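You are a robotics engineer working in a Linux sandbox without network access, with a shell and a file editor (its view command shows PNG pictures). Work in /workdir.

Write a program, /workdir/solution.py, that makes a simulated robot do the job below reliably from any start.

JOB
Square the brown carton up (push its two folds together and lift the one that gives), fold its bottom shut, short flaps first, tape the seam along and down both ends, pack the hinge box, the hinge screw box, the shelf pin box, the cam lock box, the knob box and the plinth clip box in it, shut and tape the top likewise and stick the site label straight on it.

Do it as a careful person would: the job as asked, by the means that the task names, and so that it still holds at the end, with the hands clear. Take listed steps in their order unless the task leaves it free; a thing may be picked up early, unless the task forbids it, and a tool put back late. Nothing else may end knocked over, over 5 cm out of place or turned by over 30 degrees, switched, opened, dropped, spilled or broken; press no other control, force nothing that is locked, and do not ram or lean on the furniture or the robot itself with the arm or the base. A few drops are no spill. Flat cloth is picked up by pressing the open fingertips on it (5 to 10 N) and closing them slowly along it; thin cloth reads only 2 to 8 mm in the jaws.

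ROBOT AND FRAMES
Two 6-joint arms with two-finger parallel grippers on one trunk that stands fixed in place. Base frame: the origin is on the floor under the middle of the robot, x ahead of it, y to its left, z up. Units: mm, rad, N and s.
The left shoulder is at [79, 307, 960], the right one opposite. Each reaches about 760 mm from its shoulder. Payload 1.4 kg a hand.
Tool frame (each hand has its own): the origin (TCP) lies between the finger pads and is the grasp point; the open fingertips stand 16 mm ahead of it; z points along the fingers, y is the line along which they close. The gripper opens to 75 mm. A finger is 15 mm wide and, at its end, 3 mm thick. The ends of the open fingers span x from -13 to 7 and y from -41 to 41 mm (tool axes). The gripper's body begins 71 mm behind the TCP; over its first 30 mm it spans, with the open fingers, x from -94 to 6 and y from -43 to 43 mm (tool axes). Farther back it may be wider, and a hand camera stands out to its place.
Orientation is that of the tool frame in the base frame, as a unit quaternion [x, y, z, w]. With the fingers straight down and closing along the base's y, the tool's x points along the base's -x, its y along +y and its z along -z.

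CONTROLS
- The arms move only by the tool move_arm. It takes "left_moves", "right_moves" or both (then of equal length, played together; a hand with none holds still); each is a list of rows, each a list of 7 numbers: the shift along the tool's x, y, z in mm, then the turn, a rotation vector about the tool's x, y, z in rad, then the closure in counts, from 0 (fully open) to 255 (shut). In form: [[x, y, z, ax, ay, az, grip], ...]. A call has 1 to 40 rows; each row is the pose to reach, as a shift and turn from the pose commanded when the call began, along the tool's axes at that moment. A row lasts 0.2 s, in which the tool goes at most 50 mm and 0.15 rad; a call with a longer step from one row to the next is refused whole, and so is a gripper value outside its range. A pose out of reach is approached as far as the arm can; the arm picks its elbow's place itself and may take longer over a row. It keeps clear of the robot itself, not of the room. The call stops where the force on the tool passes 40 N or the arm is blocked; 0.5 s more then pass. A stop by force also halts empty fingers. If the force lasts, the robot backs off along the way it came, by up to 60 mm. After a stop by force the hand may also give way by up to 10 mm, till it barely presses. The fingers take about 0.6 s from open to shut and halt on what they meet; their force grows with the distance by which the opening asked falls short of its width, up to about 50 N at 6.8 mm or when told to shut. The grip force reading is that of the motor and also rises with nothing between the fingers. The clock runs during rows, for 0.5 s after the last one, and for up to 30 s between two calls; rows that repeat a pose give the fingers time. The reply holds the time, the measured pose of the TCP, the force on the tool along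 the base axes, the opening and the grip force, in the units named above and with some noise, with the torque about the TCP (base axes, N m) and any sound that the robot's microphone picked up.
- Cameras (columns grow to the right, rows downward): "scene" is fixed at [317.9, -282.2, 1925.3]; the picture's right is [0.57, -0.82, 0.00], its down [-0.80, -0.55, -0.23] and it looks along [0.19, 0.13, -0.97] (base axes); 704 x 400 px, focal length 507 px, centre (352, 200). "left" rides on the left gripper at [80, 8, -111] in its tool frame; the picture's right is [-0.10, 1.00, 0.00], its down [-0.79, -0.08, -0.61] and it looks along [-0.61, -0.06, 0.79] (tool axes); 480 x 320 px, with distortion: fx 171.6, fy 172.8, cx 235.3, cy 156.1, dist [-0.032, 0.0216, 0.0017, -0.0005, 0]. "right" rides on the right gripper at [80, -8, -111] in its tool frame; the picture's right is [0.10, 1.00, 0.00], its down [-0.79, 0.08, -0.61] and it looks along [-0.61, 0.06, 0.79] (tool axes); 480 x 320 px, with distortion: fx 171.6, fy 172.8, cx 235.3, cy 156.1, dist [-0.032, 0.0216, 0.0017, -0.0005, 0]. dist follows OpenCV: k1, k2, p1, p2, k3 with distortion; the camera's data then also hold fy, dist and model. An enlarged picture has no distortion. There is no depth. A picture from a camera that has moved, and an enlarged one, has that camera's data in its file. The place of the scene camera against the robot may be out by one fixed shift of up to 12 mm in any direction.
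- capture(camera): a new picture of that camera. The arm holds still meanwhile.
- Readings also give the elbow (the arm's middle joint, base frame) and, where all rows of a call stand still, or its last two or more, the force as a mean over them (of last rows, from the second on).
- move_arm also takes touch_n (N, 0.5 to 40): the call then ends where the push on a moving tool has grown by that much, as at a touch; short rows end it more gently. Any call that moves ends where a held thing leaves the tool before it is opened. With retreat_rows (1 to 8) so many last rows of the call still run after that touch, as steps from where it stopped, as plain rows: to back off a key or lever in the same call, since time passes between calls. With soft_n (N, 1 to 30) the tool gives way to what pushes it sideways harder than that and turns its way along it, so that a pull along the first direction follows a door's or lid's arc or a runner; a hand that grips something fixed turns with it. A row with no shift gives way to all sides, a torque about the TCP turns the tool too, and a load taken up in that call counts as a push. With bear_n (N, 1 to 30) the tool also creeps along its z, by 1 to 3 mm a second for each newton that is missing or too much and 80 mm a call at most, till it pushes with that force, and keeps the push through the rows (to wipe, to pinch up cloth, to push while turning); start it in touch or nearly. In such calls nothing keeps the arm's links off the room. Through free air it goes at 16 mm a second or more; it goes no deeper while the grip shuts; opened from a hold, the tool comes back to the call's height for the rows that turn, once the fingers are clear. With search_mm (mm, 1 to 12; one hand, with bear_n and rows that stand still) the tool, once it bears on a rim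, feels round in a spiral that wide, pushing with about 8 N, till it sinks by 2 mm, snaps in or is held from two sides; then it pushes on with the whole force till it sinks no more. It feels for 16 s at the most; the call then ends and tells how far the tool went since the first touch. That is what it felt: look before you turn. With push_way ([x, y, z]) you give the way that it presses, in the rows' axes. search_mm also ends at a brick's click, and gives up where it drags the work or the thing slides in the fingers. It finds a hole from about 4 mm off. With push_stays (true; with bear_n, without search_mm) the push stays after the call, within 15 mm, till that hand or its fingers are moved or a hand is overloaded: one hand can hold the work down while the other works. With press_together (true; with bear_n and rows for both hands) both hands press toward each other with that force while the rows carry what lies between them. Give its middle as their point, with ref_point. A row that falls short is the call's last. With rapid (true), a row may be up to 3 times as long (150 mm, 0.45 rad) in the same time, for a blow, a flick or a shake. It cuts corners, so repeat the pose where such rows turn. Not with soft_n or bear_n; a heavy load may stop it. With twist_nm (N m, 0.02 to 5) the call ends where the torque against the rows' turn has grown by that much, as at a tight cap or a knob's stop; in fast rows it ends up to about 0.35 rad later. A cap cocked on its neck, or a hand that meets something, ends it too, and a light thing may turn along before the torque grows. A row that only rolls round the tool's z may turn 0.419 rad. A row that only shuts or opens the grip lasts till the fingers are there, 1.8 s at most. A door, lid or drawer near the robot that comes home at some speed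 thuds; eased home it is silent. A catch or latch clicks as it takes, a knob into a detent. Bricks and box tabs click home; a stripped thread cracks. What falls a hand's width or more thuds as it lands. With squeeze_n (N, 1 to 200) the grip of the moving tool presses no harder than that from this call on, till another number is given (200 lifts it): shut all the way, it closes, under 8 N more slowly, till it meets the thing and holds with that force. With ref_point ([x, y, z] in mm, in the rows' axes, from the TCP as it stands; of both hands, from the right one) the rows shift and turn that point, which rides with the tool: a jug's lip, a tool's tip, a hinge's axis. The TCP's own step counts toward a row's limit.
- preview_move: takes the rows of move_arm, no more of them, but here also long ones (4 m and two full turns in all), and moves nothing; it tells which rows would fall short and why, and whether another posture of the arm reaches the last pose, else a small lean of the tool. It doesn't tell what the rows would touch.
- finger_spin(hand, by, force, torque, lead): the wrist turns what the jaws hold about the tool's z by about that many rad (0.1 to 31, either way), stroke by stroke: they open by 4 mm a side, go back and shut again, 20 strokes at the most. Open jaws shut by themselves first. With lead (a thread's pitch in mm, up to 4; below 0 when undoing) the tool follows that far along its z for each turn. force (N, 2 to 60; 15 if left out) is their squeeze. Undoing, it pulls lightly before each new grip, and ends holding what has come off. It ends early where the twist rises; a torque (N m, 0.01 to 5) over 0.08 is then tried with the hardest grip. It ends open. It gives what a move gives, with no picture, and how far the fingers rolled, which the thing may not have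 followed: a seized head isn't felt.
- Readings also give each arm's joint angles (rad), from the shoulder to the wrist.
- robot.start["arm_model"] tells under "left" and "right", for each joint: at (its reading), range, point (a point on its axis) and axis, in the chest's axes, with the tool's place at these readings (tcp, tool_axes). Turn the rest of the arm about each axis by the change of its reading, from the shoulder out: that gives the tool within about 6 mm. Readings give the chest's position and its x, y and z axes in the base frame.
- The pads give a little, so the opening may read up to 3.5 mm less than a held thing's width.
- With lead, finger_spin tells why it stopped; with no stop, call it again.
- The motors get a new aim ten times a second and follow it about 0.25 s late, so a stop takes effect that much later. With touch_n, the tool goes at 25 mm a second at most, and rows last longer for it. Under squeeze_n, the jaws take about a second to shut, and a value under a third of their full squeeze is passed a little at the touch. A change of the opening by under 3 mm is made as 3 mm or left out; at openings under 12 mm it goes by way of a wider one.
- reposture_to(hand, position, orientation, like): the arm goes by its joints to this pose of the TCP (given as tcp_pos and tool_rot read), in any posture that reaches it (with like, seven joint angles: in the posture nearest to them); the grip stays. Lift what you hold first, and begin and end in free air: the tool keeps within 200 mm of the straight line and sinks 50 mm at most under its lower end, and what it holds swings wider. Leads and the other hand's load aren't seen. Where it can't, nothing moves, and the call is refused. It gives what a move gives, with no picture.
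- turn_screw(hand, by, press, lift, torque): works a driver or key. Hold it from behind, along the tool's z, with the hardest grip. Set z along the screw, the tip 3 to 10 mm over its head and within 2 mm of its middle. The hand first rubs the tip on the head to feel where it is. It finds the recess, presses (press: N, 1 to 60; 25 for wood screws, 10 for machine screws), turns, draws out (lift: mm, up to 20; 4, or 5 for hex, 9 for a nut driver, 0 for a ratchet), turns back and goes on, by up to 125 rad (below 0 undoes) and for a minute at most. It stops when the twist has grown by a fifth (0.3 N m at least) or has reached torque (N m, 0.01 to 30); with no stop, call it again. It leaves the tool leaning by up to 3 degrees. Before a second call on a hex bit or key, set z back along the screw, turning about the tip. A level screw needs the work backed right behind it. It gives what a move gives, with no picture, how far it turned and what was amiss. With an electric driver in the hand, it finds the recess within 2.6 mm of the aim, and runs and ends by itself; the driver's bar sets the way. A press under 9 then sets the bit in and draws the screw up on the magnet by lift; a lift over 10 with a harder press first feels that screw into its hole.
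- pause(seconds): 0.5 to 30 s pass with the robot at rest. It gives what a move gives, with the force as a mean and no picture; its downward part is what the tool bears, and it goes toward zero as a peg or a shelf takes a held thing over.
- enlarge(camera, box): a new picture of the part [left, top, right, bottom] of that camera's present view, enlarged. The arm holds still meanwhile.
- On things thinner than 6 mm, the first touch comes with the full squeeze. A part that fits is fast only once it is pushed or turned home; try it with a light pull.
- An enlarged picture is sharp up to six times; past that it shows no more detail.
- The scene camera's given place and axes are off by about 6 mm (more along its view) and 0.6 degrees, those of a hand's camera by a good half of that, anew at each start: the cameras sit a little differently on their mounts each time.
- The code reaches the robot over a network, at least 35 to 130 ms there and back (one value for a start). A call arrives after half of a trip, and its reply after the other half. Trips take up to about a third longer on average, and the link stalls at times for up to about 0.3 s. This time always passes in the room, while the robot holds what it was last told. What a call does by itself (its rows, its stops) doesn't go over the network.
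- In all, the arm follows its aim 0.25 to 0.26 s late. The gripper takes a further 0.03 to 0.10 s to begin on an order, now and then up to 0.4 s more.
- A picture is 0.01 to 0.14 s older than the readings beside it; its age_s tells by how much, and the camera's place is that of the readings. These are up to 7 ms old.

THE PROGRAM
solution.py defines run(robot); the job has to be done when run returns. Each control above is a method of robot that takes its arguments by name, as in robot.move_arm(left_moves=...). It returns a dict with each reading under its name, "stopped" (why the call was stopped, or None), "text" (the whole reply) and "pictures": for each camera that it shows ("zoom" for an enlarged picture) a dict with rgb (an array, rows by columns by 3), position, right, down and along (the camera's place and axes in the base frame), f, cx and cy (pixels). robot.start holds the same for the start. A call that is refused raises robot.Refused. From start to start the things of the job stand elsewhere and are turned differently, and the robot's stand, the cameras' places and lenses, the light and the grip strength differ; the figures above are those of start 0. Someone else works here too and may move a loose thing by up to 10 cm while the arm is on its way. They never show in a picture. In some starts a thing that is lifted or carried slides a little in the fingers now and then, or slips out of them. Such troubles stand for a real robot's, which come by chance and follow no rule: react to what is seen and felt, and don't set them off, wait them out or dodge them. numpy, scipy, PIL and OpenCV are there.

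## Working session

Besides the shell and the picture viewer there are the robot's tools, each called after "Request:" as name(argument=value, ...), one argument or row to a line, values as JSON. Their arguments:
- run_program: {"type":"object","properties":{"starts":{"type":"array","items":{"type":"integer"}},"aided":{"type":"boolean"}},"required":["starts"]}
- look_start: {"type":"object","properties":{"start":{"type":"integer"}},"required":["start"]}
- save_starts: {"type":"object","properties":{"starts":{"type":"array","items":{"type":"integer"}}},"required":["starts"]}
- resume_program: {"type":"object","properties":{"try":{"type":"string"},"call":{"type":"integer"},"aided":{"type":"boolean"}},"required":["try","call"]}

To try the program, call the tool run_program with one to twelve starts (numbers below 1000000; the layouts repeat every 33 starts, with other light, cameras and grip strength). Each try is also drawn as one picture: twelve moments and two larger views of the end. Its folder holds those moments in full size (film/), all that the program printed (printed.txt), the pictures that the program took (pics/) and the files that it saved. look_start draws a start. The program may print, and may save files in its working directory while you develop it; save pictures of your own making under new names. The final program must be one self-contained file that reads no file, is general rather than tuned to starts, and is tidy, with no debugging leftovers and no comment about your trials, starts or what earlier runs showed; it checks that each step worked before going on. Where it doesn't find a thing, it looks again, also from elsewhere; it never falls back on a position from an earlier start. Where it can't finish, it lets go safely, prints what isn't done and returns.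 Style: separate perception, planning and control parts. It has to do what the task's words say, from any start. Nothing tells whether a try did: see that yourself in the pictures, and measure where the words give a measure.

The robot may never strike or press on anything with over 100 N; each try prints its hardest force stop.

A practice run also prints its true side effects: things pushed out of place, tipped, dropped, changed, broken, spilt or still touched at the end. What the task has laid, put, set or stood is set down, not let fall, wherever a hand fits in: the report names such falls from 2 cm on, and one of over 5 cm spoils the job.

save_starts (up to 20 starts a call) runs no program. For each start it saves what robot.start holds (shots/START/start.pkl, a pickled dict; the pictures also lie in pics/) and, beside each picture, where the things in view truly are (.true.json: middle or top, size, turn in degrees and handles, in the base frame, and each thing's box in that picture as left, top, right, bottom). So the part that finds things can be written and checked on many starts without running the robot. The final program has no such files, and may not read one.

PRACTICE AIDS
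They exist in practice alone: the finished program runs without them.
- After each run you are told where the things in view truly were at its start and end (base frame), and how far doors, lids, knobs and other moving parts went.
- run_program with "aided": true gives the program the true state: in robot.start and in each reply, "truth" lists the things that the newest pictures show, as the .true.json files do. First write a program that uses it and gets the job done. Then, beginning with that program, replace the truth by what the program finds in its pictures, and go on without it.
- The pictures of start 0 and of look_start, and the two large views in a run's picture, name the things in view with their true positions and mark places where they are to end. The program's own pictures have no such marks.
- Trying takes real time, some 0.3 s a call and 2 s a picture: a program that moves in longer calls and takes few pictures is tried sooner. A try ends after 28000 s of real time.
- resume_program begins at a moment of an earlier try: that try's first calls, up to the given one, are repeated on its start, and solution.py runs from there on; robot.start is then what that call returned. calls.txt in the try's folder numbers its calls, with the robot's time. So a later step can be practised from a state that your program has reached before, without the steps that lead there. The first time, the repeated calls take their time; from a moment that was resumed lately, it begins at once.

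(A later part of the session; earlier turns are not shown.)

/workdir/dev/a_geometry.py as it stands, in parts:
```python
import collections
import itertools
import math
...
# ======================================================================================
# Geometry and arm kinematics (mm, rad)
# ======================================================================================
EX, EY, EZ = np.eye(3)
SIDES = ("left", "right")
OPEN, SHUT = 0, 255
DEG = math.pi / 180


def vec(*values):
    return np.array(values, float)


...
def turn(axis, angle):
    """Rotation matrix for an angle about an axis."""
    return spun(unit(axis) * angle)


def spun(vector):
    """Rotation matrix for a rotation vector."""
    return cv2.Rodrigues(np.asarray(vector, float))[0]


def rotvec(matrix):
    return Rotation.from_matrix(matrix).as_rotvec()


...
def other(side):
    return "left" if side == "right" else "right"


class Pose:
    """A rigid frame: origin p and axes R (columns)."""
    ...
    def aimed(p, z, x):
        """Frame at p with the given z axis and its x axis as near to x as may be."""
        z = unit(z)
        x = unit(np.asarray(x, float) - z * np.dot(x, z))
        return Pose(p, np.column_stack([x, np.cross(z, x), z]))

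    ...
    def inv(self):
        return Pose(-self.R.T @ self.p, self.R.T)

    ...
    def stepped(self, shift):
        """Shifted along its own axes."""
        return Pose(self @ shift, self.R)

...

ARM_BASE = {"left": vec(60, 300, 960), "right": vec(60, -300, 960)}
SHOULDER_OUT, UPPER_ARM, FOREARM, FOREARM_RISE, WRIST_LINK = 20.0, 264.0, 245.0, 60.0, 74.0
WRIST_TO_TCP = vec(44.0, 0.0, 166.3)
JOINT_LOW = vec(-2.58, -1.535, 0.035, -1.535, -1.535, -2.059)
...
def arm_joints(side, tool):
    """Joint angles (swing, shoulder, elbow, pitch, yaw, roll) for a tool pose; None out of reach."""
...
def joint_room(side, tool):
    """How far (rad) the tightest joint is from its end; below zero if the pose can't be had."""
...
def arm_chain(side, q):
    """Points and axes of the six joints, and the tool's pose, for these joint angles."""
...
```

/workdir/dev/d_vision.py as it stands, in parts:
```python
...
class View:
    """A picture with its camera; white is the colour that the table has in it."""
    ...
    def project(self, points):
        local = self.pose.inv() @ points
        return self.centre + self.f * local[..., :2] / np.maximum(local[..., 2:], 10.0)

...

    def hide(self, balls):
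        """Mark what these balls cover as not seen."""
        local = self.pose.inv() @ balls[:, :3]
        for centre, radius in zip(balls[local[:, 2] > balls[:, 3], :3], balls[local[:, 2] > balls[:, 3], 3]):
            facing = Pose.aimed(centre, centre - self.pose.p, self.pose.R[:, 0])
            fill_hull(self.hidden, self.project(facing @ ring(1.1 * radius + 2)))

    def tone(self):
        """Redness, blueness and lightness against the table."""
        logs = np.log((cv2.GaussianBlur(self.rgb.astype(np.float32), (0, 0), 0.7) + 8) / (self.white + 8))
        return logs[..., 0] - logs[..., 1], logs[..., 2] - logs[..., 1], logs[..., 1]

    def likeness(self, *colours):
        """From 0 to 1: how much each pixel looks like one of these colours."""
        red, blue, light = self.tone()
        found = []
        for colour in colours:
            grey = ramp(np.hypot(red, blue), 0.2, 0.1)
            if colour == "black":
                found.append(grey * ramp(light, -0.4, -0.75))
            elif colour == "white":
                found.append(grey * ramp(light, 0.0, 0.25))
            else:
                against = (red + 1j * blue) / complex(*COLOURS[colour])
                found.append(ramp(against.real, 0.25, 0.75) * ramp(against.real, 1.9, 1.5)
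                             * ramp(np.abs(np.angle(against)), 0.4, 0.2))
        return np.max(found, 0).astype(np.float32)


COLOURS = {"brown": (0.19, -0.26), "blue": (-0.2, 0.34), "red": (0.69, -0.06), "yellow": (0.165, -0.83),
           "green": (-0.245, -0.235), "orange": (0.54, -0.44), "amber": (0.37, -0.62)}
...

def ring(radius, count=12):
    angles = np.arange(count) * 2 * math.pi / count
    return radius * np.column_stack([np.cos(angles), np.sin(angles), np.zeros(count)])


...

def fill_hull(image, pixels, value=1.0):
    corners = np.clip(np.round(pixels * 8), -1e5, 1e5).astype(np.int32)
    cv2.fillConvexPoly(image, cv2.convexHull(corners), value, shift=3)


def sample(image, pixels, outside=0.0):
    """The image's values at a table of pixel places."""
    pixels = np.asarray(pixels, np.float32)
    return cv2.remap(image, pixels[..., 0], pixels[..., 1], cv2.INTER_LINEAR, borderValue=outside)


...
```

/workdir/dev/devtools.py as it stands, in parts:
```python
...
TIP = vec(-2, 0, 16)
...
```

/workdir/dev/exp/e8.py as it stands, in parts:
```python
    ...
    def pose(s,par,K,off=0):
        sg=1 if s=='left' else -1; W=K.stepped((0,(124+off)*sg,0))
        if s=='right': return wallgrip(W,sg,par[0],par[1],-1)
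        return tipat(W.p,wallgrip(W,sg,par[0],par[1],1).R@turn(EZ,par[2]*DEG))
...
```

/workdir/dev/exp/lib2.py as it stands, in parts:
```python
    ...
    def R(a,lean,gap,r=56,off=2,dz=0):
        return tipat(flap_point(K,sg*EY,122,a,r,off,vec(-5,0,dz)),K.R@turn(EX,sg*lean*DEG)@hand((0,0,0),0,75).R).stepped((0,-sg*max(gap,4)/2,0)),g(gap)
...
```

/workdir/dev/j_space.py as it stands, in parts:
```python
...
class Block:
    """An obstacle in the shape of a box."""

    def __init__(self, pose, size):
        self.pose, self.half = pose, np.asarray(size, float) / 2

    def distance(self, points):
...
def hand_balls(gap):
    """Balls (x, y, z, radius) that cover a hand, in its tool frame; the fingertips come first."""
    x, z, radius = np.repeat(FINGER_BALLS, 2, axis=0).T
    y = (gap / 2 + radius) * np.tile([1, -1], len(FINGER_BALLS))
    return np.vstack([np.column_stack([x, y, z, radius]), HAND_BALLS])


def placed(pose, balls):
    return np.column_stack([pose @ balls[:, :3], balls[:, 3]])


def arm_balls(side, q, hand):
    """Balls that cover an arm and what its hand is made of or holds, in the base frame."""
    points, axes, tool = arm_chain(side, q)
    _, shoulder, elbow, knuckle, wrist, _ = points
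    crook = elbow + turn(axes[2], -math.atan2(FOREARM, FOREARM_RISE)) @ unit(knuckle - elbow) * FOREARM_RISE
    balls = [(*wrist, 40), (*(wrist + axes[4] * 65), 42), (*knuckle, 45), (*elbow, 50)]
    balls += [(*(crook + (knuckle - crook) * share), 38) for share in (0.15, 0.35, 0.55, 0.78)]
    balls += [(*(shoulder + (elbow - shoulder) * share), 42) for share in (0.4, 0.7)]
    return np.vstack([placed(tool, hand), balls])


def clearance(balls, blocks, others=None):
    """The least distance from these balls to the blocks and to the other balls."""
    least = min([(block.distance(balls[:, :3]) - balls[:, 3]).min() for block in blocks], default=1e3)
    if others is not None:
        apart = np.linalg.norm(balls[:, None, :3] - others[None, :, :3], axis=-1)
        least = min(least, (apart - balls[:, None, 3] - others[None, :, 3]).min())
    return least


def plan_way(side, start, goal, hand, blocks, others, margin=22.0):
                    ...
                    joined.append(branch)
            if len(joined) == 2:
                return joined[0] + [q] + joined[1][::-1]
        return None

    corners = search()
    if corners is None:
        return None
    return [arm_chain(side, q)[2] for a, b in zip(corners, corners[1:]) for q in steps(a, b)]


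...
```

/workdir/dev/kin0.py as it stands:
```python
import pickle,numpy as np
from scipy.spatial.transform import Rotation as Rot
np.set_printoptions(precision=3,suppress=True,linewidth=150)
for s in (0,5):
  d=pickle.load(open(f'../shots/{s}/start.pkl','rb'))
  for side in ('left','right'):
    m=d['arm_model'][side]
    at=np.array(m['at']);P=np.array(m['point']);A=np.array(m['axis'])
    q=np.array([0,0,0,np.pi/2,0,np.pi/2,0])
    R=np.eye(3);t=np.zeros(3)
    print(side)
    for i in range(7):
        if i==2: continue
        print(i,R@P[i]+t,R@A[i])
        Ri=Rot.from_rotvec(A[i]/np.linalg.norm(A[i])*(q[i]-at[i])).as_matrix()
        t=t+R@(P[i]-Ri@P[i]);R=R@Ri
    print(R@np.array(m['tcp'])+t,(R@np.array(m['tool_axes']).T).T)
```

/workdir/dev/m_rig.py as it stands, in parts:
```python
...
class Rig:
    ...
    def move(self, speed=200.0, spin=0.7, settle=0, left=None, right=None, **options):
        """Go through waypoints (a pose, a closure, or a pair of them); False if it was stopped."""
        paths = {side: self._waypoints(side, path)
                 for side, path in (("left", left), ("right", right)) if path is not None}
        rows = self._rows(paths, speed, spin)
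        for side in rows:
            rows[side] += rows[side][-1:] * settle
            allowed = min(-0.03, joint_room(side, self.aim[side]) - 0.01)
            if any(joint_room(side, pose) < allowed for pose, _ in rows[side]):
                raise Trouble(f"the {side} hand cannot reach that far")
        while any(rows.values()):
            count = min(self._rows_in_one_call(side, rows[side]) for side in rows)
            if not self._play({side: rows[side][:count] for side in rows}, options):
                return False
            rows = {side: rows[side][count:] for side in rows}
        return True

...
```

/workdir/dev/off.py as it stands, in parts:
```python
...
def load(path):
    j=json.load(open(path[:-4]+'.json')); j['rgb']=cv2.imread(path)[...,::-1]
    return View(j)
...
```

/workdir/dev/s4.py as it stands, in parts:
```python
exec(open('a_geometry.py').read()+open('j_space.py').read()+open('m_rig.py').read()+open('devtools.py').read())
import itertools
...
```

```bash
cd /workdir/dev; cat > s10.py <<'E'
exec(open('off.py').read())
GR=dict(off=[2]*6,mount=[.4]*3+[3]*3,sag=[1]*5,base=[1]*2+[4]*3,gain=[1]*6,sin=[.5]*12)
def model(side,q,p):
    pts,ax,tool=arm_chain(side,q)
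    m=[(pts[2],.6,1),((pts[2]+pts[3])/2,.7,2),(pts[3],.4,2),(pts[4],.4,3),(tool@(-44,0,-100),.7,5)]
    tau=sum(np.where(np.arange(6)<=j,np.cross(ax,c-pts)@(-EZ)*w*.0098,0) for c,w,j in m)
    dq=p['off']+np.r_[0,p['sag']]*tau*(0,.2,.25,1,1,1)+p['gain']*(q-(0,.1,1.9,.8,0,0))+p['sin'][:6]*np.sin(2*q)+p['sin'][6:]*np.cos(2*q)
    b=Pose(ARM_BASE[side]); T=b@Pose(p['base'][2:],spun(np.r_[p['base'][:2],0]*DEG))@b.inv()@arm_chain(side,q+dq*DEG)[2]@Pose(p['mount'][3:],spun(p['mount'][:3]*DEG))
    return tool.inv()@T
for s in (7,10,11,13):
  D=pickle.load(open(f'/tmp/cal{s}.pkl','rb'))
  for side in SIDES:
    d=[x for x in D if x['side']==side and x['fit'][1]>.6]; Q=[arm_joints(side,Pose(x['p'],x['R'])) for x in d]
    for use in (('off','mount'),('off','mount','sag'),('off','mount','sag','base'),('off','mount','sag','gain')):
        def P(x):
            p={k:np.zeros(len(v)) for k,v in GR.items()}; i=0
            for k in use: p[k]=x[i:i+len(GR[k])]; i+=len(GR[k])
            return p
        pr=np.concatenate([GR[k] for k in use])
        def raw(x):
            p=P(x); r=[]
            for q,e in zip(Q,d):
                E=model(side,q,p); f=e['fit'][0]; dr=rotvec(E.R)/DEG-f[:3]
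                r.append(np.r_[dr,E.p-f[3:]+np.cross(dr*DEG,(0,0,200))])
            return np.array(r)
        o=optimize.least_squares(lambda x:np.r_[(raw(x)/(.3,.3,.2,1,1,1.5)).ravel(),x/pr],np.zeros(len(pr)),max_nfev=4)
        print(s,side,len(d),use[-1],'rms',(raw(o.x).std(0)*(10,10,10,1,1,1)),*[f'{k}{v}' for k,v in P(o.x).items() if k==use[-1] or (len(use)==3 and k in use)])
E
time python3 s10.py
```

```text
7 left 20 mount rms [5.4 7.5 3.3 1.3 0.9 2. ] mount[ 0.  -0.3 -0.1  2.7  0.  -3.2]
7 left 20 sag rms [4.6 7.2 2.8 1.1 1.2 1.9] off[-0.8 -1.4  0.3 -0.8  1.9 -2.6] mount[-0.  -0.2 -0.1  2.4  0.2 -1.1] sag[0.6 0.2 0.2 1.  0. ]
7 left 20 base rms [3.9 6.4 2.9 1.2 1.  1.7] base[ 0.3 -0.  -1.8 -2.7  1.9]
7 left 20 gain rms [4.6 7.2 2.7 1.1 1.1 2. ] gain[ 0.   0.1  0.2 -0.2 -0.2 -0. ]
7 right 20 mount rms [4.3 4.3 2.8 1.9 2.1 1.9] mount[ 0.6  0.1 -0.8 -0.3 -2.  -1.3]
7 right 20 sag rms [3.6 2.8 1.6 1.4 1.5 1.9] off[-1.2 -0.1 -0.8  1.4  2.9 -3.6] mount[ 0.6  0.  -0.4  0.7 -2.4 -1.3] sag[ 0.6 -0.4  1.2 -0.3  0. ]
7 right 20 base rms [2.8 1.7 1.2 0.8 1.1 1.4] base[-0.7 -0.4  0.4 -1.7  0.8]
7 right 20 gain rms [3.7 2.6 1.6 1.3 1.5 1.9] gain[ 0.1 -0.   0.2 -0.1  0.2 -0. ]
10 left 20 mount rms [6.2 5.9 2.8 2.2 1.7 2.4] mount[ 0.2  0.1  0.  -3.1 -1.9 -1.1]
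10 left 20 sag rms [4.5 4.8 2.4 1.5 1.9 1.9] off[ 0.  -1.8 -0.8 -1.8 -0.8 -0.8] mount[ 0.2  0.1 -0.  -3.  -1.5 -1.4] sag[ 1.1  1.7  0.1 -0.2  0. ]
10 left 20 base rms [3.4 2.5 2.5 1.  1.4 1.3] base[ 0.6 -0.7 -4.2  0.4  0.8]
10 left 20 gain rms [4.5 4.4 2.5 1.5 1.4 2. ] gain[ 0.4 -0.6  0.4  0.5  0.7  0. ]
10 right 20 mount rms [4.4 6.1 3.  3.4 2.9 2.4] mount[-0.   0.7 -0.3  1.6 -0.   1.7]
10 right 20 sag rms [4.3 7.  2.6 2.5 2.2 2.3] off[ 0.5  1.7 -0.6  3.  -3.5 -0.5] mount[ 0.   0.7 -0.3  1.6 -0.1  1.2] sag[-0.3 -0.7  0.6 -1.6  0. ]
10 right 20 base rms [3.7 7.2 2.1 2.  1.7 2. ] base[ 0.3 -0.4  2.4  0.4  0.6]
10 right 20 gain rms [3.8 6.1 4.1 1.9 1.6 1.9] gain[-0.7 -1.   0.2  0.3  0.2  0.2]
11 left 20 mount rms [ 8.5 10.1  4.4  6.3  4.9  2.4] mount[-0.8 -0.1  2.2  0.8  1.1  2.5]
11 left 20 sag rms [8.4 9.5 4.2 5.  4.1 3. ] off[-0.6  1.4 -0.2  1.4  1.1  3.4] mount[-0.7 -0.2  2.3  0.5  0.9  1.5] sag[ 0.3 -0.1  0.2 -3.   0. ]
11 left 20 base rms [8.9 7.  3.5 4.  3.  2.8] base[ 1.  -1.4  2.2 -0.8  0.1]
11 left 20 gain rms [ 8.8 10.2  5.   3.5  2.3  3.2] gain[-1.  -0.9  0.3  0.7  1.5  0.3]
11 right 20 mount rms [6.9 8.  3.8 3.7 1.9 1.1] mount[-0.1  0.3 -1.6 -0.9  2.6  3.4]
11 right 20 sag rms [5.5 7.1 4.8 2.5 1.4 1.3] off[ 0.6  0.8 -0.8  1.5 -2.9 -0.9] mount[-0.   0.3 -1.3 -0.3  2.2  3. ] sag[-0.  -0.6  1.2 -2.   0. ]
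11 right 20 base rms [2.2 3.9 1.7 1.1 0.7 1. ] base[-1.2 -1.8  1.1  3.4  0.6]
11 right 20 gain rms [5.9 7.4 4.7 2.2 1.4 1.3] gain[-0.1 -0.6  0.5  0.2  0.6  0.1]
13 left 20 mount rms [3.3 5.1 2.7 1.4 1.3 1.1] mount[-0.2 -0.1 -0.1 -1.5 -0.4 -0. ]
13 left 20 sag rms [3.1 3.6 1.9 1.1 1.4 1.1] off[ 0.5 -2.   0.2 -2.2 -1.  -2.7] mount[-0.1 -0.  -0.1 -1.5  0.2  0.9] sag[0.7 1.5 0.3 0.3 0. ]
13 left 20 base rms [3.  2.8 1.7 0.8 1.  0.8] base[ 0.5 -0.3 -2.4  1.   1.1]
13 left 20 gain rms [2.7 3.4 1.9 1.  1.4 1. ] gain[ 0.1 -1.1 -0.1  0.2  0.5  0. ]
13 right 20 mount rms [4.  4.3 2.7 1.7 1.2 1.2] mount[-0.  -0.  -0.2 -2.8  4.7  3.1]
13 right 20 sag rms [3.7 4.1 2.7 1.6 0.7 1.1] off[-0.  -0.  -1.5 -0.1 -0.2  0.3] mount[-0.  -0.  -0.2 -2.8  4.1  3. ] sag[ 0.2  1.3  0.2 -0.1  0. ]
13 right 20 base rms [3.6 3.5 2.8 1.2 0.4 1.2] base[-0.3 -0.3  2.3 -2.1 -0.6]
13 right 20 gain rms [3.8 4.  2.7 1.4 0.8 1.1] gain[-0.1 -0.  -0.1  0.2  0.7 -0. ]
real	1m0.787s
user	1m0.707s
sys	0m0.139s
```

```bash
cd /workdir; cp -r dev dev_old; cd dev
rm -f s[0-9]*.py kin0.py exp/*.py
python3 - <<'E'
s=open('a_geometry.py').read(); i=s.index('\n\nARM_BASE =')
s=s[:i].replace("# Geometry and arm kinematics (mm, rad)","# Geometry (mm, rad)")
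s+='''

def facing(point, heading, pitch, roll=0.0):
    """A hand's pose, in degrees: pitch 90 points down, and at roll 0 the camera is underneath."""
    level = Pose.aimed(point, EX, -EZ).R
    return Pose(point, turn(EZ, heading * DEG) @ turn(EY, pitch * DEG) @ level @ turn(EZ, roll * DEG))


def touching(point, heading, pitch, roll=0.0, part=TIP):
    """The like pose that brings a part of the hand to a point."""
    return facing(point, heading, pitch, roll).stepped(-np.asarray(part, float))


def ring(radius, count=12):
    angles = np.arange(count) * 2 * math.pi / count
    return radius * np.column_stack([np.cos(angles), np.sin(angles), np.zeros(count)])


def cuboid(low, high):
    return np.array(list(itertools.product(*zip(low, high))), float)
'''
s=s.replace("OPEN, SHUT = 0, 255\nDEG = math.pi / 180\n","DEG = math.pi / 180\nOPEN, SHUT = 75.0, 0.0\nTIP = np.array([0.0, 0.0, 16.0])\n")
open('a_geometry.py','w').write(s)
s=open('d_vision.py').read(); i=s.index('def ring('); j=s.index('def fill_hull'); open('d_vision.py','w').write(s[:i]+s[j:])
E
cat > b_arm.py <<'E'


class Arm:
    """An arm's kinematics, with the errors by which the real arm differs from its readings.

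    The joints are swing, shoulder, elbow, pitch, yaw and roll. The errors are a small turn of
    each joint's frame, each joint's sag and gain, a shift of the base and the camera's seat.
    """

    SHOULDER_OUT, UPPER_ARM, FOREARM, FOREARM_RISE, WRIST_LINK = 20.0, 264.0, 245.0, 60.0, 74.0
    LINKS = np.array([(0, 0, 0), (SHOULDER_OUT, 0, 0), (0, 0, UPPER_ARM), (FOREARM, 0, FOREARM_RISE),
                      (WRIST_LINK, 0, 0), (0, 0, 0)])
    AXES = np.array([EZ, EY, EY, EY, EZ, EX])
    WRIST_TO_TCP = vec(44.0, 0.0, 166.3)
    TOOL = Pose.aimed((0, 0, 0), EX, -EZ).stepped(WRIST_TO_TCP)
    LOW = vec(-2.58, -1.535, 0.035, -1.535, -1.535, -2.059)
    HIGH = vec(2.58, 2.059, 3.054, 1.535, 1.535, 2.059)
    USUAL = vec(0.0, 0.2, 1.9, 0.4, 0.0, 0.0)
    STIFFNESS = vec(80, 80, 80, 10, 10, 10) * 1000.0
    ERROR_SPREAD = np.concatenate([(0.6 + AXES * vec(0.5, 0.7, 0.5, 1.5, 1.5, 1.5)[:, None]).ravel() * DEG,
                                   vec(0.1, 1.2, 1.2, 1.0, 1.0, 0.3) * DEG / 300, np.full(6, 0.25 * DEG),
                                   np.full(3, 2.0), np.full(3, 0.4 * DEG), np.full(3, 3.0)])

    def __init__(self, side):
        self.side = side
        self.base = vec(60, 300 if side == "left" else -300, 960)
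        self.errors = np.zeros(len(self.ERROR_SPREAD))
        self.offsets = np.zeros(6)

    def set_errors(self, errors):
        self.errors = errors
        self.offsets = self.joints(self.real_chain(self.USUAL)[1]) - self.USUAL

    def joints(self, tool):
        """The joint angles of the ideal arm for a tool pose; None if it is too far."""
        wrist = tool @ -self.WRIST_TO_TCP - self.base
        swing = math.atan2(wrist[1], wrist[0])
        c, s = math.cos(swing), math.sin(swing)
        local = np.array([[c, s, 0], [-s, c, 0], [0, 0, 1]]) @ tool.R
        yaw = math.asin(max(-1.0, min(1.0, local[1, 2])))
        pitch = math.atan2(-local[2, 2], local[0, 2])
        up = vec(math.sin(pitch), 0, math.cos(pitch))
        roll = math.atan2(up @ local[:, 1], -up @ local[:, 0])
        out = math.hypot(wrist[0], wrist[1]) - self.SHOULDER_OUT - self.WRIST_LINK * math.cos(pitch)
        high = wrist[2] + self.WRIST_LINK * math.sin(pitch)
        fore, reach = math.hypot(self.FOREARM, self.FOREARM_RISE), math.hypot(out, high)
        cos_bend = (reach ** 2 - self.UPPER_ARM ** 2 - fore ** 2) / (2 * self.UPPER_ARM * fore)
        if abs(cos_bend) >= 1:
            return None
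        bend = math.acos(cos_bend)
        shoulder = math.atan2(out, high) - math.atan2(fore * math.sin(bend), self.UPPER_ARM + fore * cos_bend)
        elbow = bend + math.atan2(self.FOREARM_RISE, self.FOREARM)
        return vec(swing, shoulder, elbow, pitch - shoulder - elbow + math.pi / 2, yaw, roll)

    def room(self, tool):
        """How far (rad) the tightest joint is from its end; below zero if the pose can't be had."""
        q = self.joints(tool)
        if q is None:
            return -1.0
        read = q - self.offsets
        stretch = min(q[2], read[2]) - math.atan2(self.FOREARM_RISE, self.FOREARM) - 0.25
        return min((read - self.LOW).min(), (self.HIGH - read).min(), stretch, math.pi / 2 - 0.03 - abs(q[4]))

    def chain(self, q, tilts=None, shift=0.0):
        """The frames of the six joints, and the tool's pose."""
        frame, frames = Pose(self.base + shift), []
        for k, angle in enumerate(q - vec(0, 0, math.pi / 2, 0, 0, 0)):
            spin = spun(self.AXES[k] * angle)
            frame = frame @ Pose(self.LINKS[k], spin if tilts is None else spun(tilts[k]) @ spin)
            frames.append(frame)
        return frames, frame @ self.TOOL

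    def lines(self, frames):
        """A point and the direction of each joint's axis."""
        return np.array([f.p for f in frames]), np.array([f.R @ axis for f, axis in zip(frames, self.AXES)])

    def levers(self, q):
        """The lever that the hand's weight has on each joint."""
        frames, tool = self.chain(q)
        points, axes = self.lines(frames)
        return -np.cross(axes, tool @ (-40, 0, -110) - points)[:, 2]

    def real_chain(self, q):
        tilts, sags, gains, shift = np.split(self.errors[:33], (18, 24, 30))
        return self.chain(q + sags * self.levers(q) + gains * (q - self.USUAL), tilts.reshape(6, 3), shift)

    def real(self, read):
        """Where the tool is when it is read at this pose."""
        q = self.joints(read)
        return read if q is None else self.real_chain(q)[1]

    def reading(self, tool):
        """The pose to command so that the tool really gets to this one."""
        read = self.chain(self.joints(tool) - self.offsets)[1]
        for _ in range(2):
            read = tool @ self.real(read).inv() @ read
        return read

    def camera(self, read, told):
        """The real pose of the hand's camera, and the twist of it that each error makes."""
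        q = self.joints(read)
        frames, tool = self.real_chain(q)
        camera = tool @ read.inv() @ told @ Pose(self.errors[36:], spun(self.errors[33:36]))
        points, axes = self.lines(frames)
        about_joints = np.hstack([axes, np.cross(points, axes)])
        parents = [Pose()] + frames[:-1]
        parts = [frame_twists(Pose(frame.p, parent.R))[:3] for frame, parent in zip(frames, parents)]
        parts += [about_joints * self.levers(q)[:, None], about_joints * (q - self.USUAL)[:, None],
                  frame_twists(Pose())[3:], frame_twists(camera)]
        return camera, np.vstack(parts)

    def pushing(self, tool, force, part=TIP, torque=(0, 0, 0)):
        """The aim that makes the soft arm stand at this pose while a part of its hand exerts a force."""
        q = self.joints(tool)
        if q is None:
            return tool
        points, axes = self.lines(self.chain(q)[0])
        torques = np.sum(axes * (np.cross(tool @ part - points, force) + torque), axis=1)
        return self.chain(q + torques / self.STIFFNESS)[1]

    def push(self, tool, aim, part=TIP):
        """The force that a part of the hand exerts when the arm is held off its aim like this."""
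        q, weights = self.joints(tool), vec(1, 1, 1, 4, 4, 4)
        points, axes = self.lines(self.chain(q)[0])
        levers = np.cross(axes, tool @ part - points) * weights[:, None]
        return np.linalg.lstsq(levers, (self.joints(aim) - q) * self.STIFFNESS * weights, rcond=None)[0]


def frame_twists(frame):
    """Unit turns about a frame's axes and unit shifts along them, as twists about the origin."""
    axes = frame.R.T
    return np.block([[axes, np.cross(frame.p, axes)], [np.zeros((3, 3)), axes]])
E
cat > off.py <<'E'
# offline helpers
import glob,json,pickle,os,sys,time
for _p in sorted(glob.glob('/workdir/dev/[a-z]_*.py')): exec(compile(open(_p).read(),_p,'exec'))
np.set_printoptions(precision=1, suppress=True, linewidth=170)
def I(v): return ','.join(str(int(round(x))) for x in v)
def load(path):
    j=json.load(open(path[:-4]+'.json')); j['rgb']=cv2.imread(path)[...,::-1]
    return View(j)
E
sed -n '/^def rect/,$p' ../dev_old/off.py >> off.py
cat > t.py <<'E'
exec(open('off.py').read())
ims=[]
for s in (18,1,6,9):
    ims.append(cv2.imread(f'../shots/{s}/pics/000_scene.png'))
cv2.imwrite('/tmp/m.png',stack(ims,2))
for s in range(20):
    T=truth(s); print([ (n,t) for n,t in T.items() if 'leaf' in n or 'feeder' in n or 'gun' in n],end='')
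E
python3 t.py; grep -h -o "leaflet[^;]*" ../runs/*/*.txt | head -3
```

```text
[][][][][][('label feeder', {'name': 'label feeder', 'centre': [582.0, 40.0, 777.0], 'size': [120.0, 118.0, 75.0], 'yaw': -104.0, 'tilt': 0, 'foot_top_z': [740.0, 815.0], 'box': [329, 121, 370, 182]})][][][][][][][][][][('label feeder', {'name': 'label feeder', 'centre': [591.0, 125.0, 777.0], 'size': [120.0, 118.0, 75.0], 'yaw': -90.0, 'tilt': 0, 'foot_top_z': [740.0, 815.0], 'box': [262, 60, 336, 136]})][][('label feeder', {'name': 'label feeder', 'centre': [541.0, -25.0, 777.0], 'size': [120.0, 118.0, 75.0], 'yaw': -90.0, 'tilt': 0, 'foot_top_z': [740.0, 815.0], 'box': [276, 92, 353, 167]})][][]
```

View /tmp/m.png

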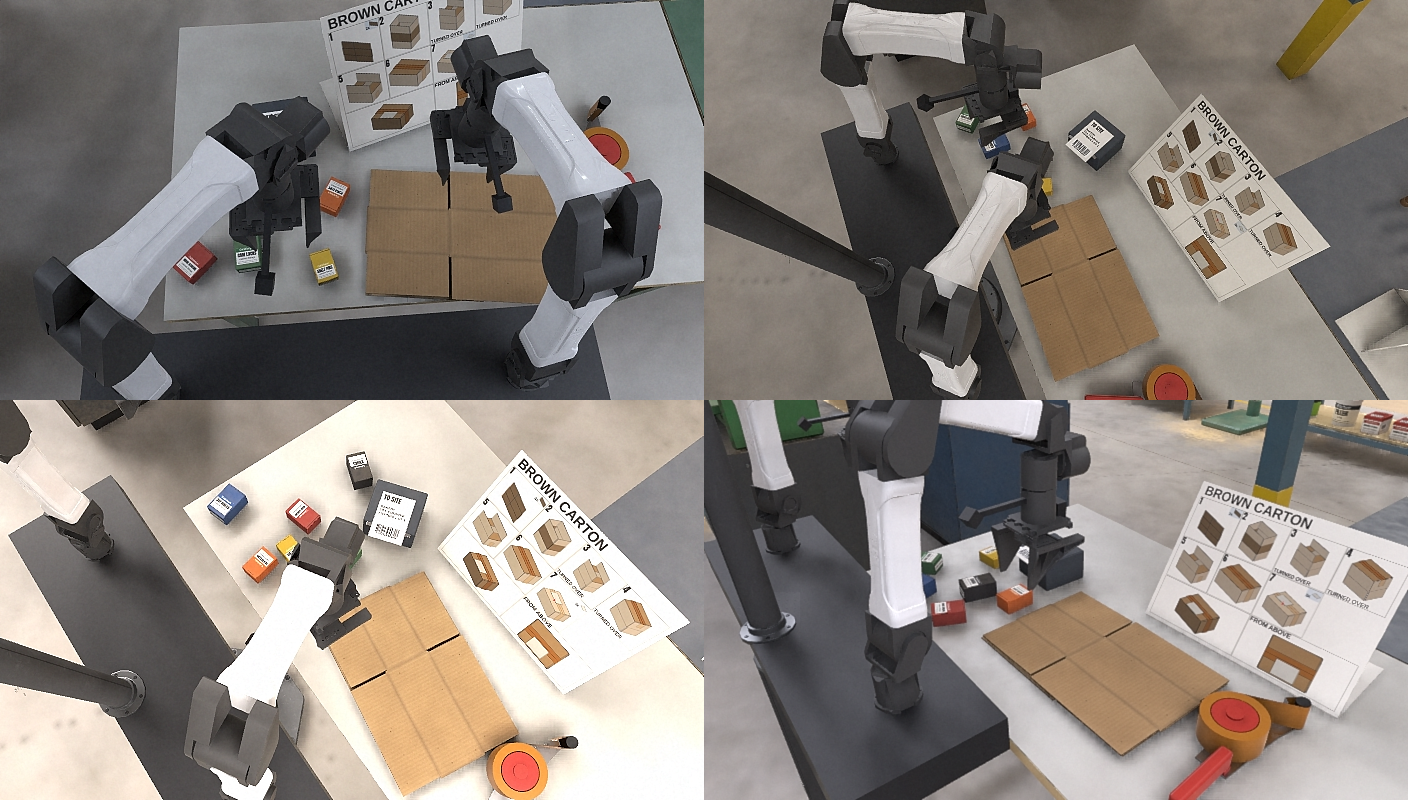

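```bash
cd /workdir/dev; python3 - <<'E'
s=open('b_arm.py').read()
s=s.replace('''        camera = tool @ read.inv() @ told @ Pose(self.errors[36:], spun(self.errors[33:36]))
''','''        seat = read.inv() @ told
        camera = tool @ Pose(seat.p + self.errors[36:], spun(self.errors[33:36]) @ seat.R)
''').replace("frame_twists(camera)]","frame_twists(Pose(camera.p, tool.R))]")
open('b_arm.py','w').write(s)
s=open('j_space.py').read()
s=s.replace('''        self.pose, self.half = pose, np.asarray(size, float) / 2
''','''        self.pose, self.half = frame.stepped(np.add(low, high) / 2), np.subtract(high, low) / 2
''').replace("def __init__(self, pose, size):","def __init__(self, frame, low, high):")
s=s.replace("def arm_balls(side, q, hand)","def arm_balls(arm, q, hand)").replace("    points, axes, tool = arm_chain(side, q)\n","    frames, tool = arm.chain(q)\n    points, axes = arm.lines(frames)\n")
s=s.replace("arm_joints(side, ","arm.joints(").replace("joint_room(side, ","arm.room(").replace("arm_chain(side, q)[2]","arm.chain(q)[1]").replace("(side, ","(arm, ")
open('j_space.py','w').write(s)
E
mv m_rig.py /tmp/m_rig_old.py
cat > s1.py <<'E'
exec(open('off.py').read())
rng=np.random.default_rng(0)
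B=[Block(Pose(),(150,-900,600),(1000,600,835)),Block(Pose(),(-70,-410,800),(170,410,892)),Block(Pose(),(520,-600,700),(1000,150,930)),Block(Pose(),(580,-600,700),(1000,150,1020)),Block(Pose(),(-70,-35,800),(0,35,1800))]+[Block(Pose((60,y,930)),(-55,-55,-60),(55,55,60)) for y in (300,-300)]
LAY=[]
for s in range(20):
    C=flat_truth(s); LAY.append((C@np.array([(x,y,10) for x in (-136,0,136) for y in (-290,-150,-20,120) if x or y in(-290,120)]),np.array([t['centre'] for n,t in truth(s).items() if n.endswith(' box') and 'knob' not in n])))
W={'left':[facing((450,-60,760),-60,60),facing((430,-130,950),-75,30),facing((430,-130,900),-75,60),facing((480,-140,980),-70,12,45),facing((340,-170,980),-70,12,-45),facing((400,-170,930),-55,15),facing((400,-170,845),-55,15),facing((560,50,815),-20,8,90),facing((430,-220,850),-60,10,90),facing((400,200,760),0,90,60),facing((400,50,760),0,90,-30),facing((380,-110,940),-70,30,90)],
'right':[facing((480,-480,760),0,85),facing((450,-250,900),0,85),facing((330,-230,930),0,35,90),facing((430,-340,980),0,80),facing((430,-300,950),-80,40,-80),facing((440,-240,770),0,90,90),facing((440,-240,770),0,90,-90),facing((380,-30,760),0,90),facing((400,-560,770),0,85),facing((470,-370,1060),25,0,0),facing((330,-10,1020),25,5,50),facing((400,-170,1030),25,0,20),facing((420,-350,940),50,40,75)]}
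for side in SIDES:
    arm=Arm(side); sg=1 if side=='left' else -1
    seat=Pose.aimed((80,8*sg,-111),(-.61,-.06*sg,.79),(-.1*sg,1,0))
    def J(P,cam):
        c,tw=arm.camera(P,P@seat if cam else P); tw=tw.copy()
        if not cam: tw[33:]=0
        at=c@(0,0,300) if cam else c.p
        return np.hstack([tw[:,:3]/DEG,tw[:,3:]+np.cross(tw[:,:3],at)]).T*arm.ERROR_SPREAD
    print([round(arm.room(P)/DEG) for P in W[side]])
    JW=np.vstack([J(P,0)*vec(2,2,2,1,1,1)[:,None] for P in W[side] if arm.room(P)>-.5])
    v=View(dict(rgb=np.zeros((320,480,3)),right=seat.R[:,0],down=seat.R[:,1],along=seat.R[:,2],position=seat.p,f=171,cx=236,cy=156)); v.hide(hand_balls(75)[:-3])
    oth=Arm(other(side)); O=arm_balls(oth,vec(-sg*60,-10,110,70,0,0)*DEG,hand_balls(75))
    cand=[]
    while len(cand)<1200:
        q=np.round(rng.uniform((-75,-35,45,-70,-75,-105),(75,75,160,80,75,105))/5)*5; P=arm.chain(q*DEG)[1]
        if not(250<P.p[0]<600 and -600<P.p[1]<400 and 870<P.p[2]<1100): continue
        inv=P.inv(); vis=lambda X:(sample(v.hidden,v.project(inv@X)[None],1.)[0]<.1)&(np.linalg.norm(X-P@seat.p,axis=1)<2.2*((P@seat.p)[2]-760))
        if vis(LAY[7][0]).sum()+vis(LAY[7][1]).sum()<6: continue
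        sc=np.percentile([vis(c).mean()+vis(b).sum()/5 for c,b in LAY],15)
        if sc<.9 or clearance(arm_balls(arm,q*DEG,hand_balls(75)),B,O)<30: continue
        cand.append((q,J(P,1)/vec(.3,.3,.3,.8,.8,1.2)[:,None]*math.sqrt(sc/1.5),P.p))
    S=np.eye(39); pick=[]
    for k in range(9):
        def after(c): H=c[1]; return S-S@H.T@np.linalg.solve(H@S@H.T+np.eye(6),H@S)
        c=min(cand,key=lambda c:np.trace(JW@after(c)@JW.T)); S=after(c); pick.append(c[0])
        print(side,I(c[0]),I(c[2]),np.sqrt(np.diag(JW@S@JW.T).reshape(-1,6).mean(0)))
    home=vec(sg*60,-10,110,70,0,0); d=lambda a,b:np.abs(a-b).max()
    best=min(itertools.permutations(pick[:8]),key=lambda p:sum(d(a,b) for a,b in zip((home,)+p,p+(home,))))
    print([tuple(int(x) for x in q) for q in best])
E
time timeout 550 python3 s1.py
```

```text
[51, 60, 11, 59, 53, 52, 37, 11, 28, 51, 42, 19]Traceback (most recent call last):
  File "/workdir/dev/s1.py", line 20, in <module>
    oth=Arm(other(side)); O=arm_balls(oth,vec(-sg*60,-10,110,70,0,0)*DEG,hand_balls(75))
                            ~~~~~~~~~^^^^^^^^^^^^^^^^^^^^^^^^^^^^^^^^^^^^^^^^^^^^^^^^^^^
  File "/workdir/dev/j_space.py", line 41, in arm_balls
    crook = elbow + turn(axes[2], -math.atan2(FOREARM, FOREARM_RISE)) @ unit(knuckle - elbow) * FOREARM_RISE
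                                              ^^^^^^^
NameError: name 'FOREARM' is not defined

real	0m1.200s
user	0m0.987s
sys	0m0.135s
```

```bash
cd /workdir/dev; python3 - <<'E'
s=open('j_space.py').read()
i=s.index('def arm_balls'); j=s.index('def clearance')
s=s[:i]+'''LINK_BALLS = ((1, np.array([(0, 0, 105, 42), (0, 0, 185, 42), (0, 0, 264, 50)])),
              (2, np.array([(37, 0, 60, 38), (86, 0, 60, 38), (135, 0, 60, 38), (191, 0, 60, 38), (245, 0, 60, 45)])),
              (3, np.array([(74, 0, 0, 40), (74, 0, 65, 42)])))


def arm_balls(arm, q, hand):
    """Balls that cover an arm and what its hand is made of or holds, in the base frame."""
    frames, tool = arm.chain(q)
    return np.vstack([placed(tool, hand)] + [placed(frames[joint], balls) for joint, balls in LINK_BALLS])


def arm_parts(arm, q, gap):
    """Groups of balls whose hulls hide what lies behind an arm; the fingers and the palm come first."""
    frames, tool = arm.chain(q)
    hand = placed(tool, hand_balls(gap))
    upper, fore, wrist = (placed(frames[joint], balls) for joint, balls in LINK_BALLS)
    return [hand[0:20:2], hand[1:20:2], hand[12:27], hand[27:], np.vstack([hand[20:22], wrist[:1]]),
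            np.vstack([wrist, fore[-1:]]), np.vstack([fore, upper[-1:]]), np.vstack([upper, (*arm.base, 55)])]


'''+s[j:]
open('j_space.py','w').write(s)
s=open('d_vision.py').read()
i=s.index('    def hide('); j=s.index('    def tone(')
s=s[:i]+'''    def hide(self, parts):
        """Mark as not seen what the hull of each group of balls covers."""
        for balls in parts:
            ahead = balls[(self.pose.inv() @ balls[:, :3])[:, 2] > balls[:, 3]]
            rims = [Pose.aimed(ball[:3], ball[:3] - self.pose.p, self.pose.R[:, 0]) @ ring(ball[3] + 2)
                    for ball in ahead]
            if rims:
                fill_hull(self.hidden, self.project(np.vstack(rims)))

    @functools.cached_property
'''+s[j:].replace('self.tone()','self.tone')
open('d_vision.py','w').write(s)
s=open('a_geometry.py').read().replace('import itertools','import functools\nimport itertools'); open('a_geometry.py','w').write(s)
s=open('s1.py').read().replace("v.hide(hand_balls(75)[:-3])","h=hand_balls(75); v.hide([h[0:20:2],h[1:20:2],h[12:27]])"); open('s1.py','w').write(s)
E
time timeout 550 python3 s1.py
```

```text
[51, 60, 11, 59, 53, 52, 37, 11, 28, 51, 42, 19]
left -50,10,105,15,5,-100 362,-105,1020 [1.7 1.8 1.9 4.4 4.1 5.4]
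left 20,0,120,80,-50,-105 322,231,1010 [1.4 1.6 1.5 3.2 3.4 4.3]
left -5,10,100,10,-45,105 565,168,1092 [1.1 1.2 1.1 2.7 2.8 3.8]
left -10,-10,90,75,0,15 326,265,1086 [1.  1.1 0.9 2.2 2.4 3.1]
left -30,10,70,80,-20,-15 316,74,1094 [0.9 1.  0.9 1.9 2.2 2.8]
left -60,0,145,15,50,100 328,146,922 [0.8 1.  0.8 1.6 1.8 2.6]
left -35,-10,100,55,-20,-55 273,40,1087 [0.8 0.9 0.8 1.5 1.6 2.4]
left -15,10,130,-15,-50,-95 399,48,990 [0.7 0.9 0.7 1.4 1.5 2.2]
left -75,10,90,65,30,85 271,-21,1046 [0.7 0.8 0.7 1.3 1.5 2.1]
[(-5, 10, 100, 10, -45, 105), (-60, 0, 145, 15, 50, 100), (-10, -10, 90, 75, 0, 15), (-30, 10, 70, 80, -20, -15), (-35, -10, 100, 55, -20, -55), (20, 0, 120, 80, -50, -105), (-50, 10, 105, 15, 5, -100), (-15, 10, 130, -15, -50, -95)]
[39, 25, 8, 17, 11, 26, 43, 40, 43, 35, 22, 16, 39]
right 15,10,100,45,0,-10 428,-209,956 [1.8 1.7 1.7 3.5 4.3 5. ]
right -5,-5,125,-15,60,-85 496,-216,1098 [1.5 1.4 1.3 2.7 3.3 4. ]
right 55,-10,130,20,-15,65 270,-8,950 [1.2 1.1 1.2 2.3 2.7 3. ]
right 55,10,90,70,-20,-105 349,-56,1026 [1.1 0.9 1.1 1.9 2.1 2.6]
right -70,10,115,55,60,95 320,-530,1009 [0.9 0.8 0.9 1.6 1.8 2.2]
right 75,-5,145,75,-65,-55 250,-231,997 [0.8 0.7 0.9 1.4 1.5 2. ]
right -25,-10,145,65,65,85 268,-210,992 [0.8 0.7 0.8 1.2 1.3 1.9]
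right -5,10,135,-30,70,100 414,-159,1023 [0.8 0.6 0.8 1.1 1.2 1.7]
right 15,10,75,75,10,-20 393,-196,1061 [0.7 0.6 0.8 1.  1.1 1.6]
[(-5, -5, 125, -15, 60, -85), (55, 10, 90, 70, -20, -105), (75, -5, 145, 75, -65, -55), (15, 10, 100, 45, 0, -10), (55, -10, 130, 20, -15, 65), (-5, 10, 135, -30, 70, 100), (-70, 10, 115, 55, 60, 95), (-25, -10, 145, 65, 65, 85)]
real	3m49.265s
user	3m48.999s
sys	0m0.092s
```

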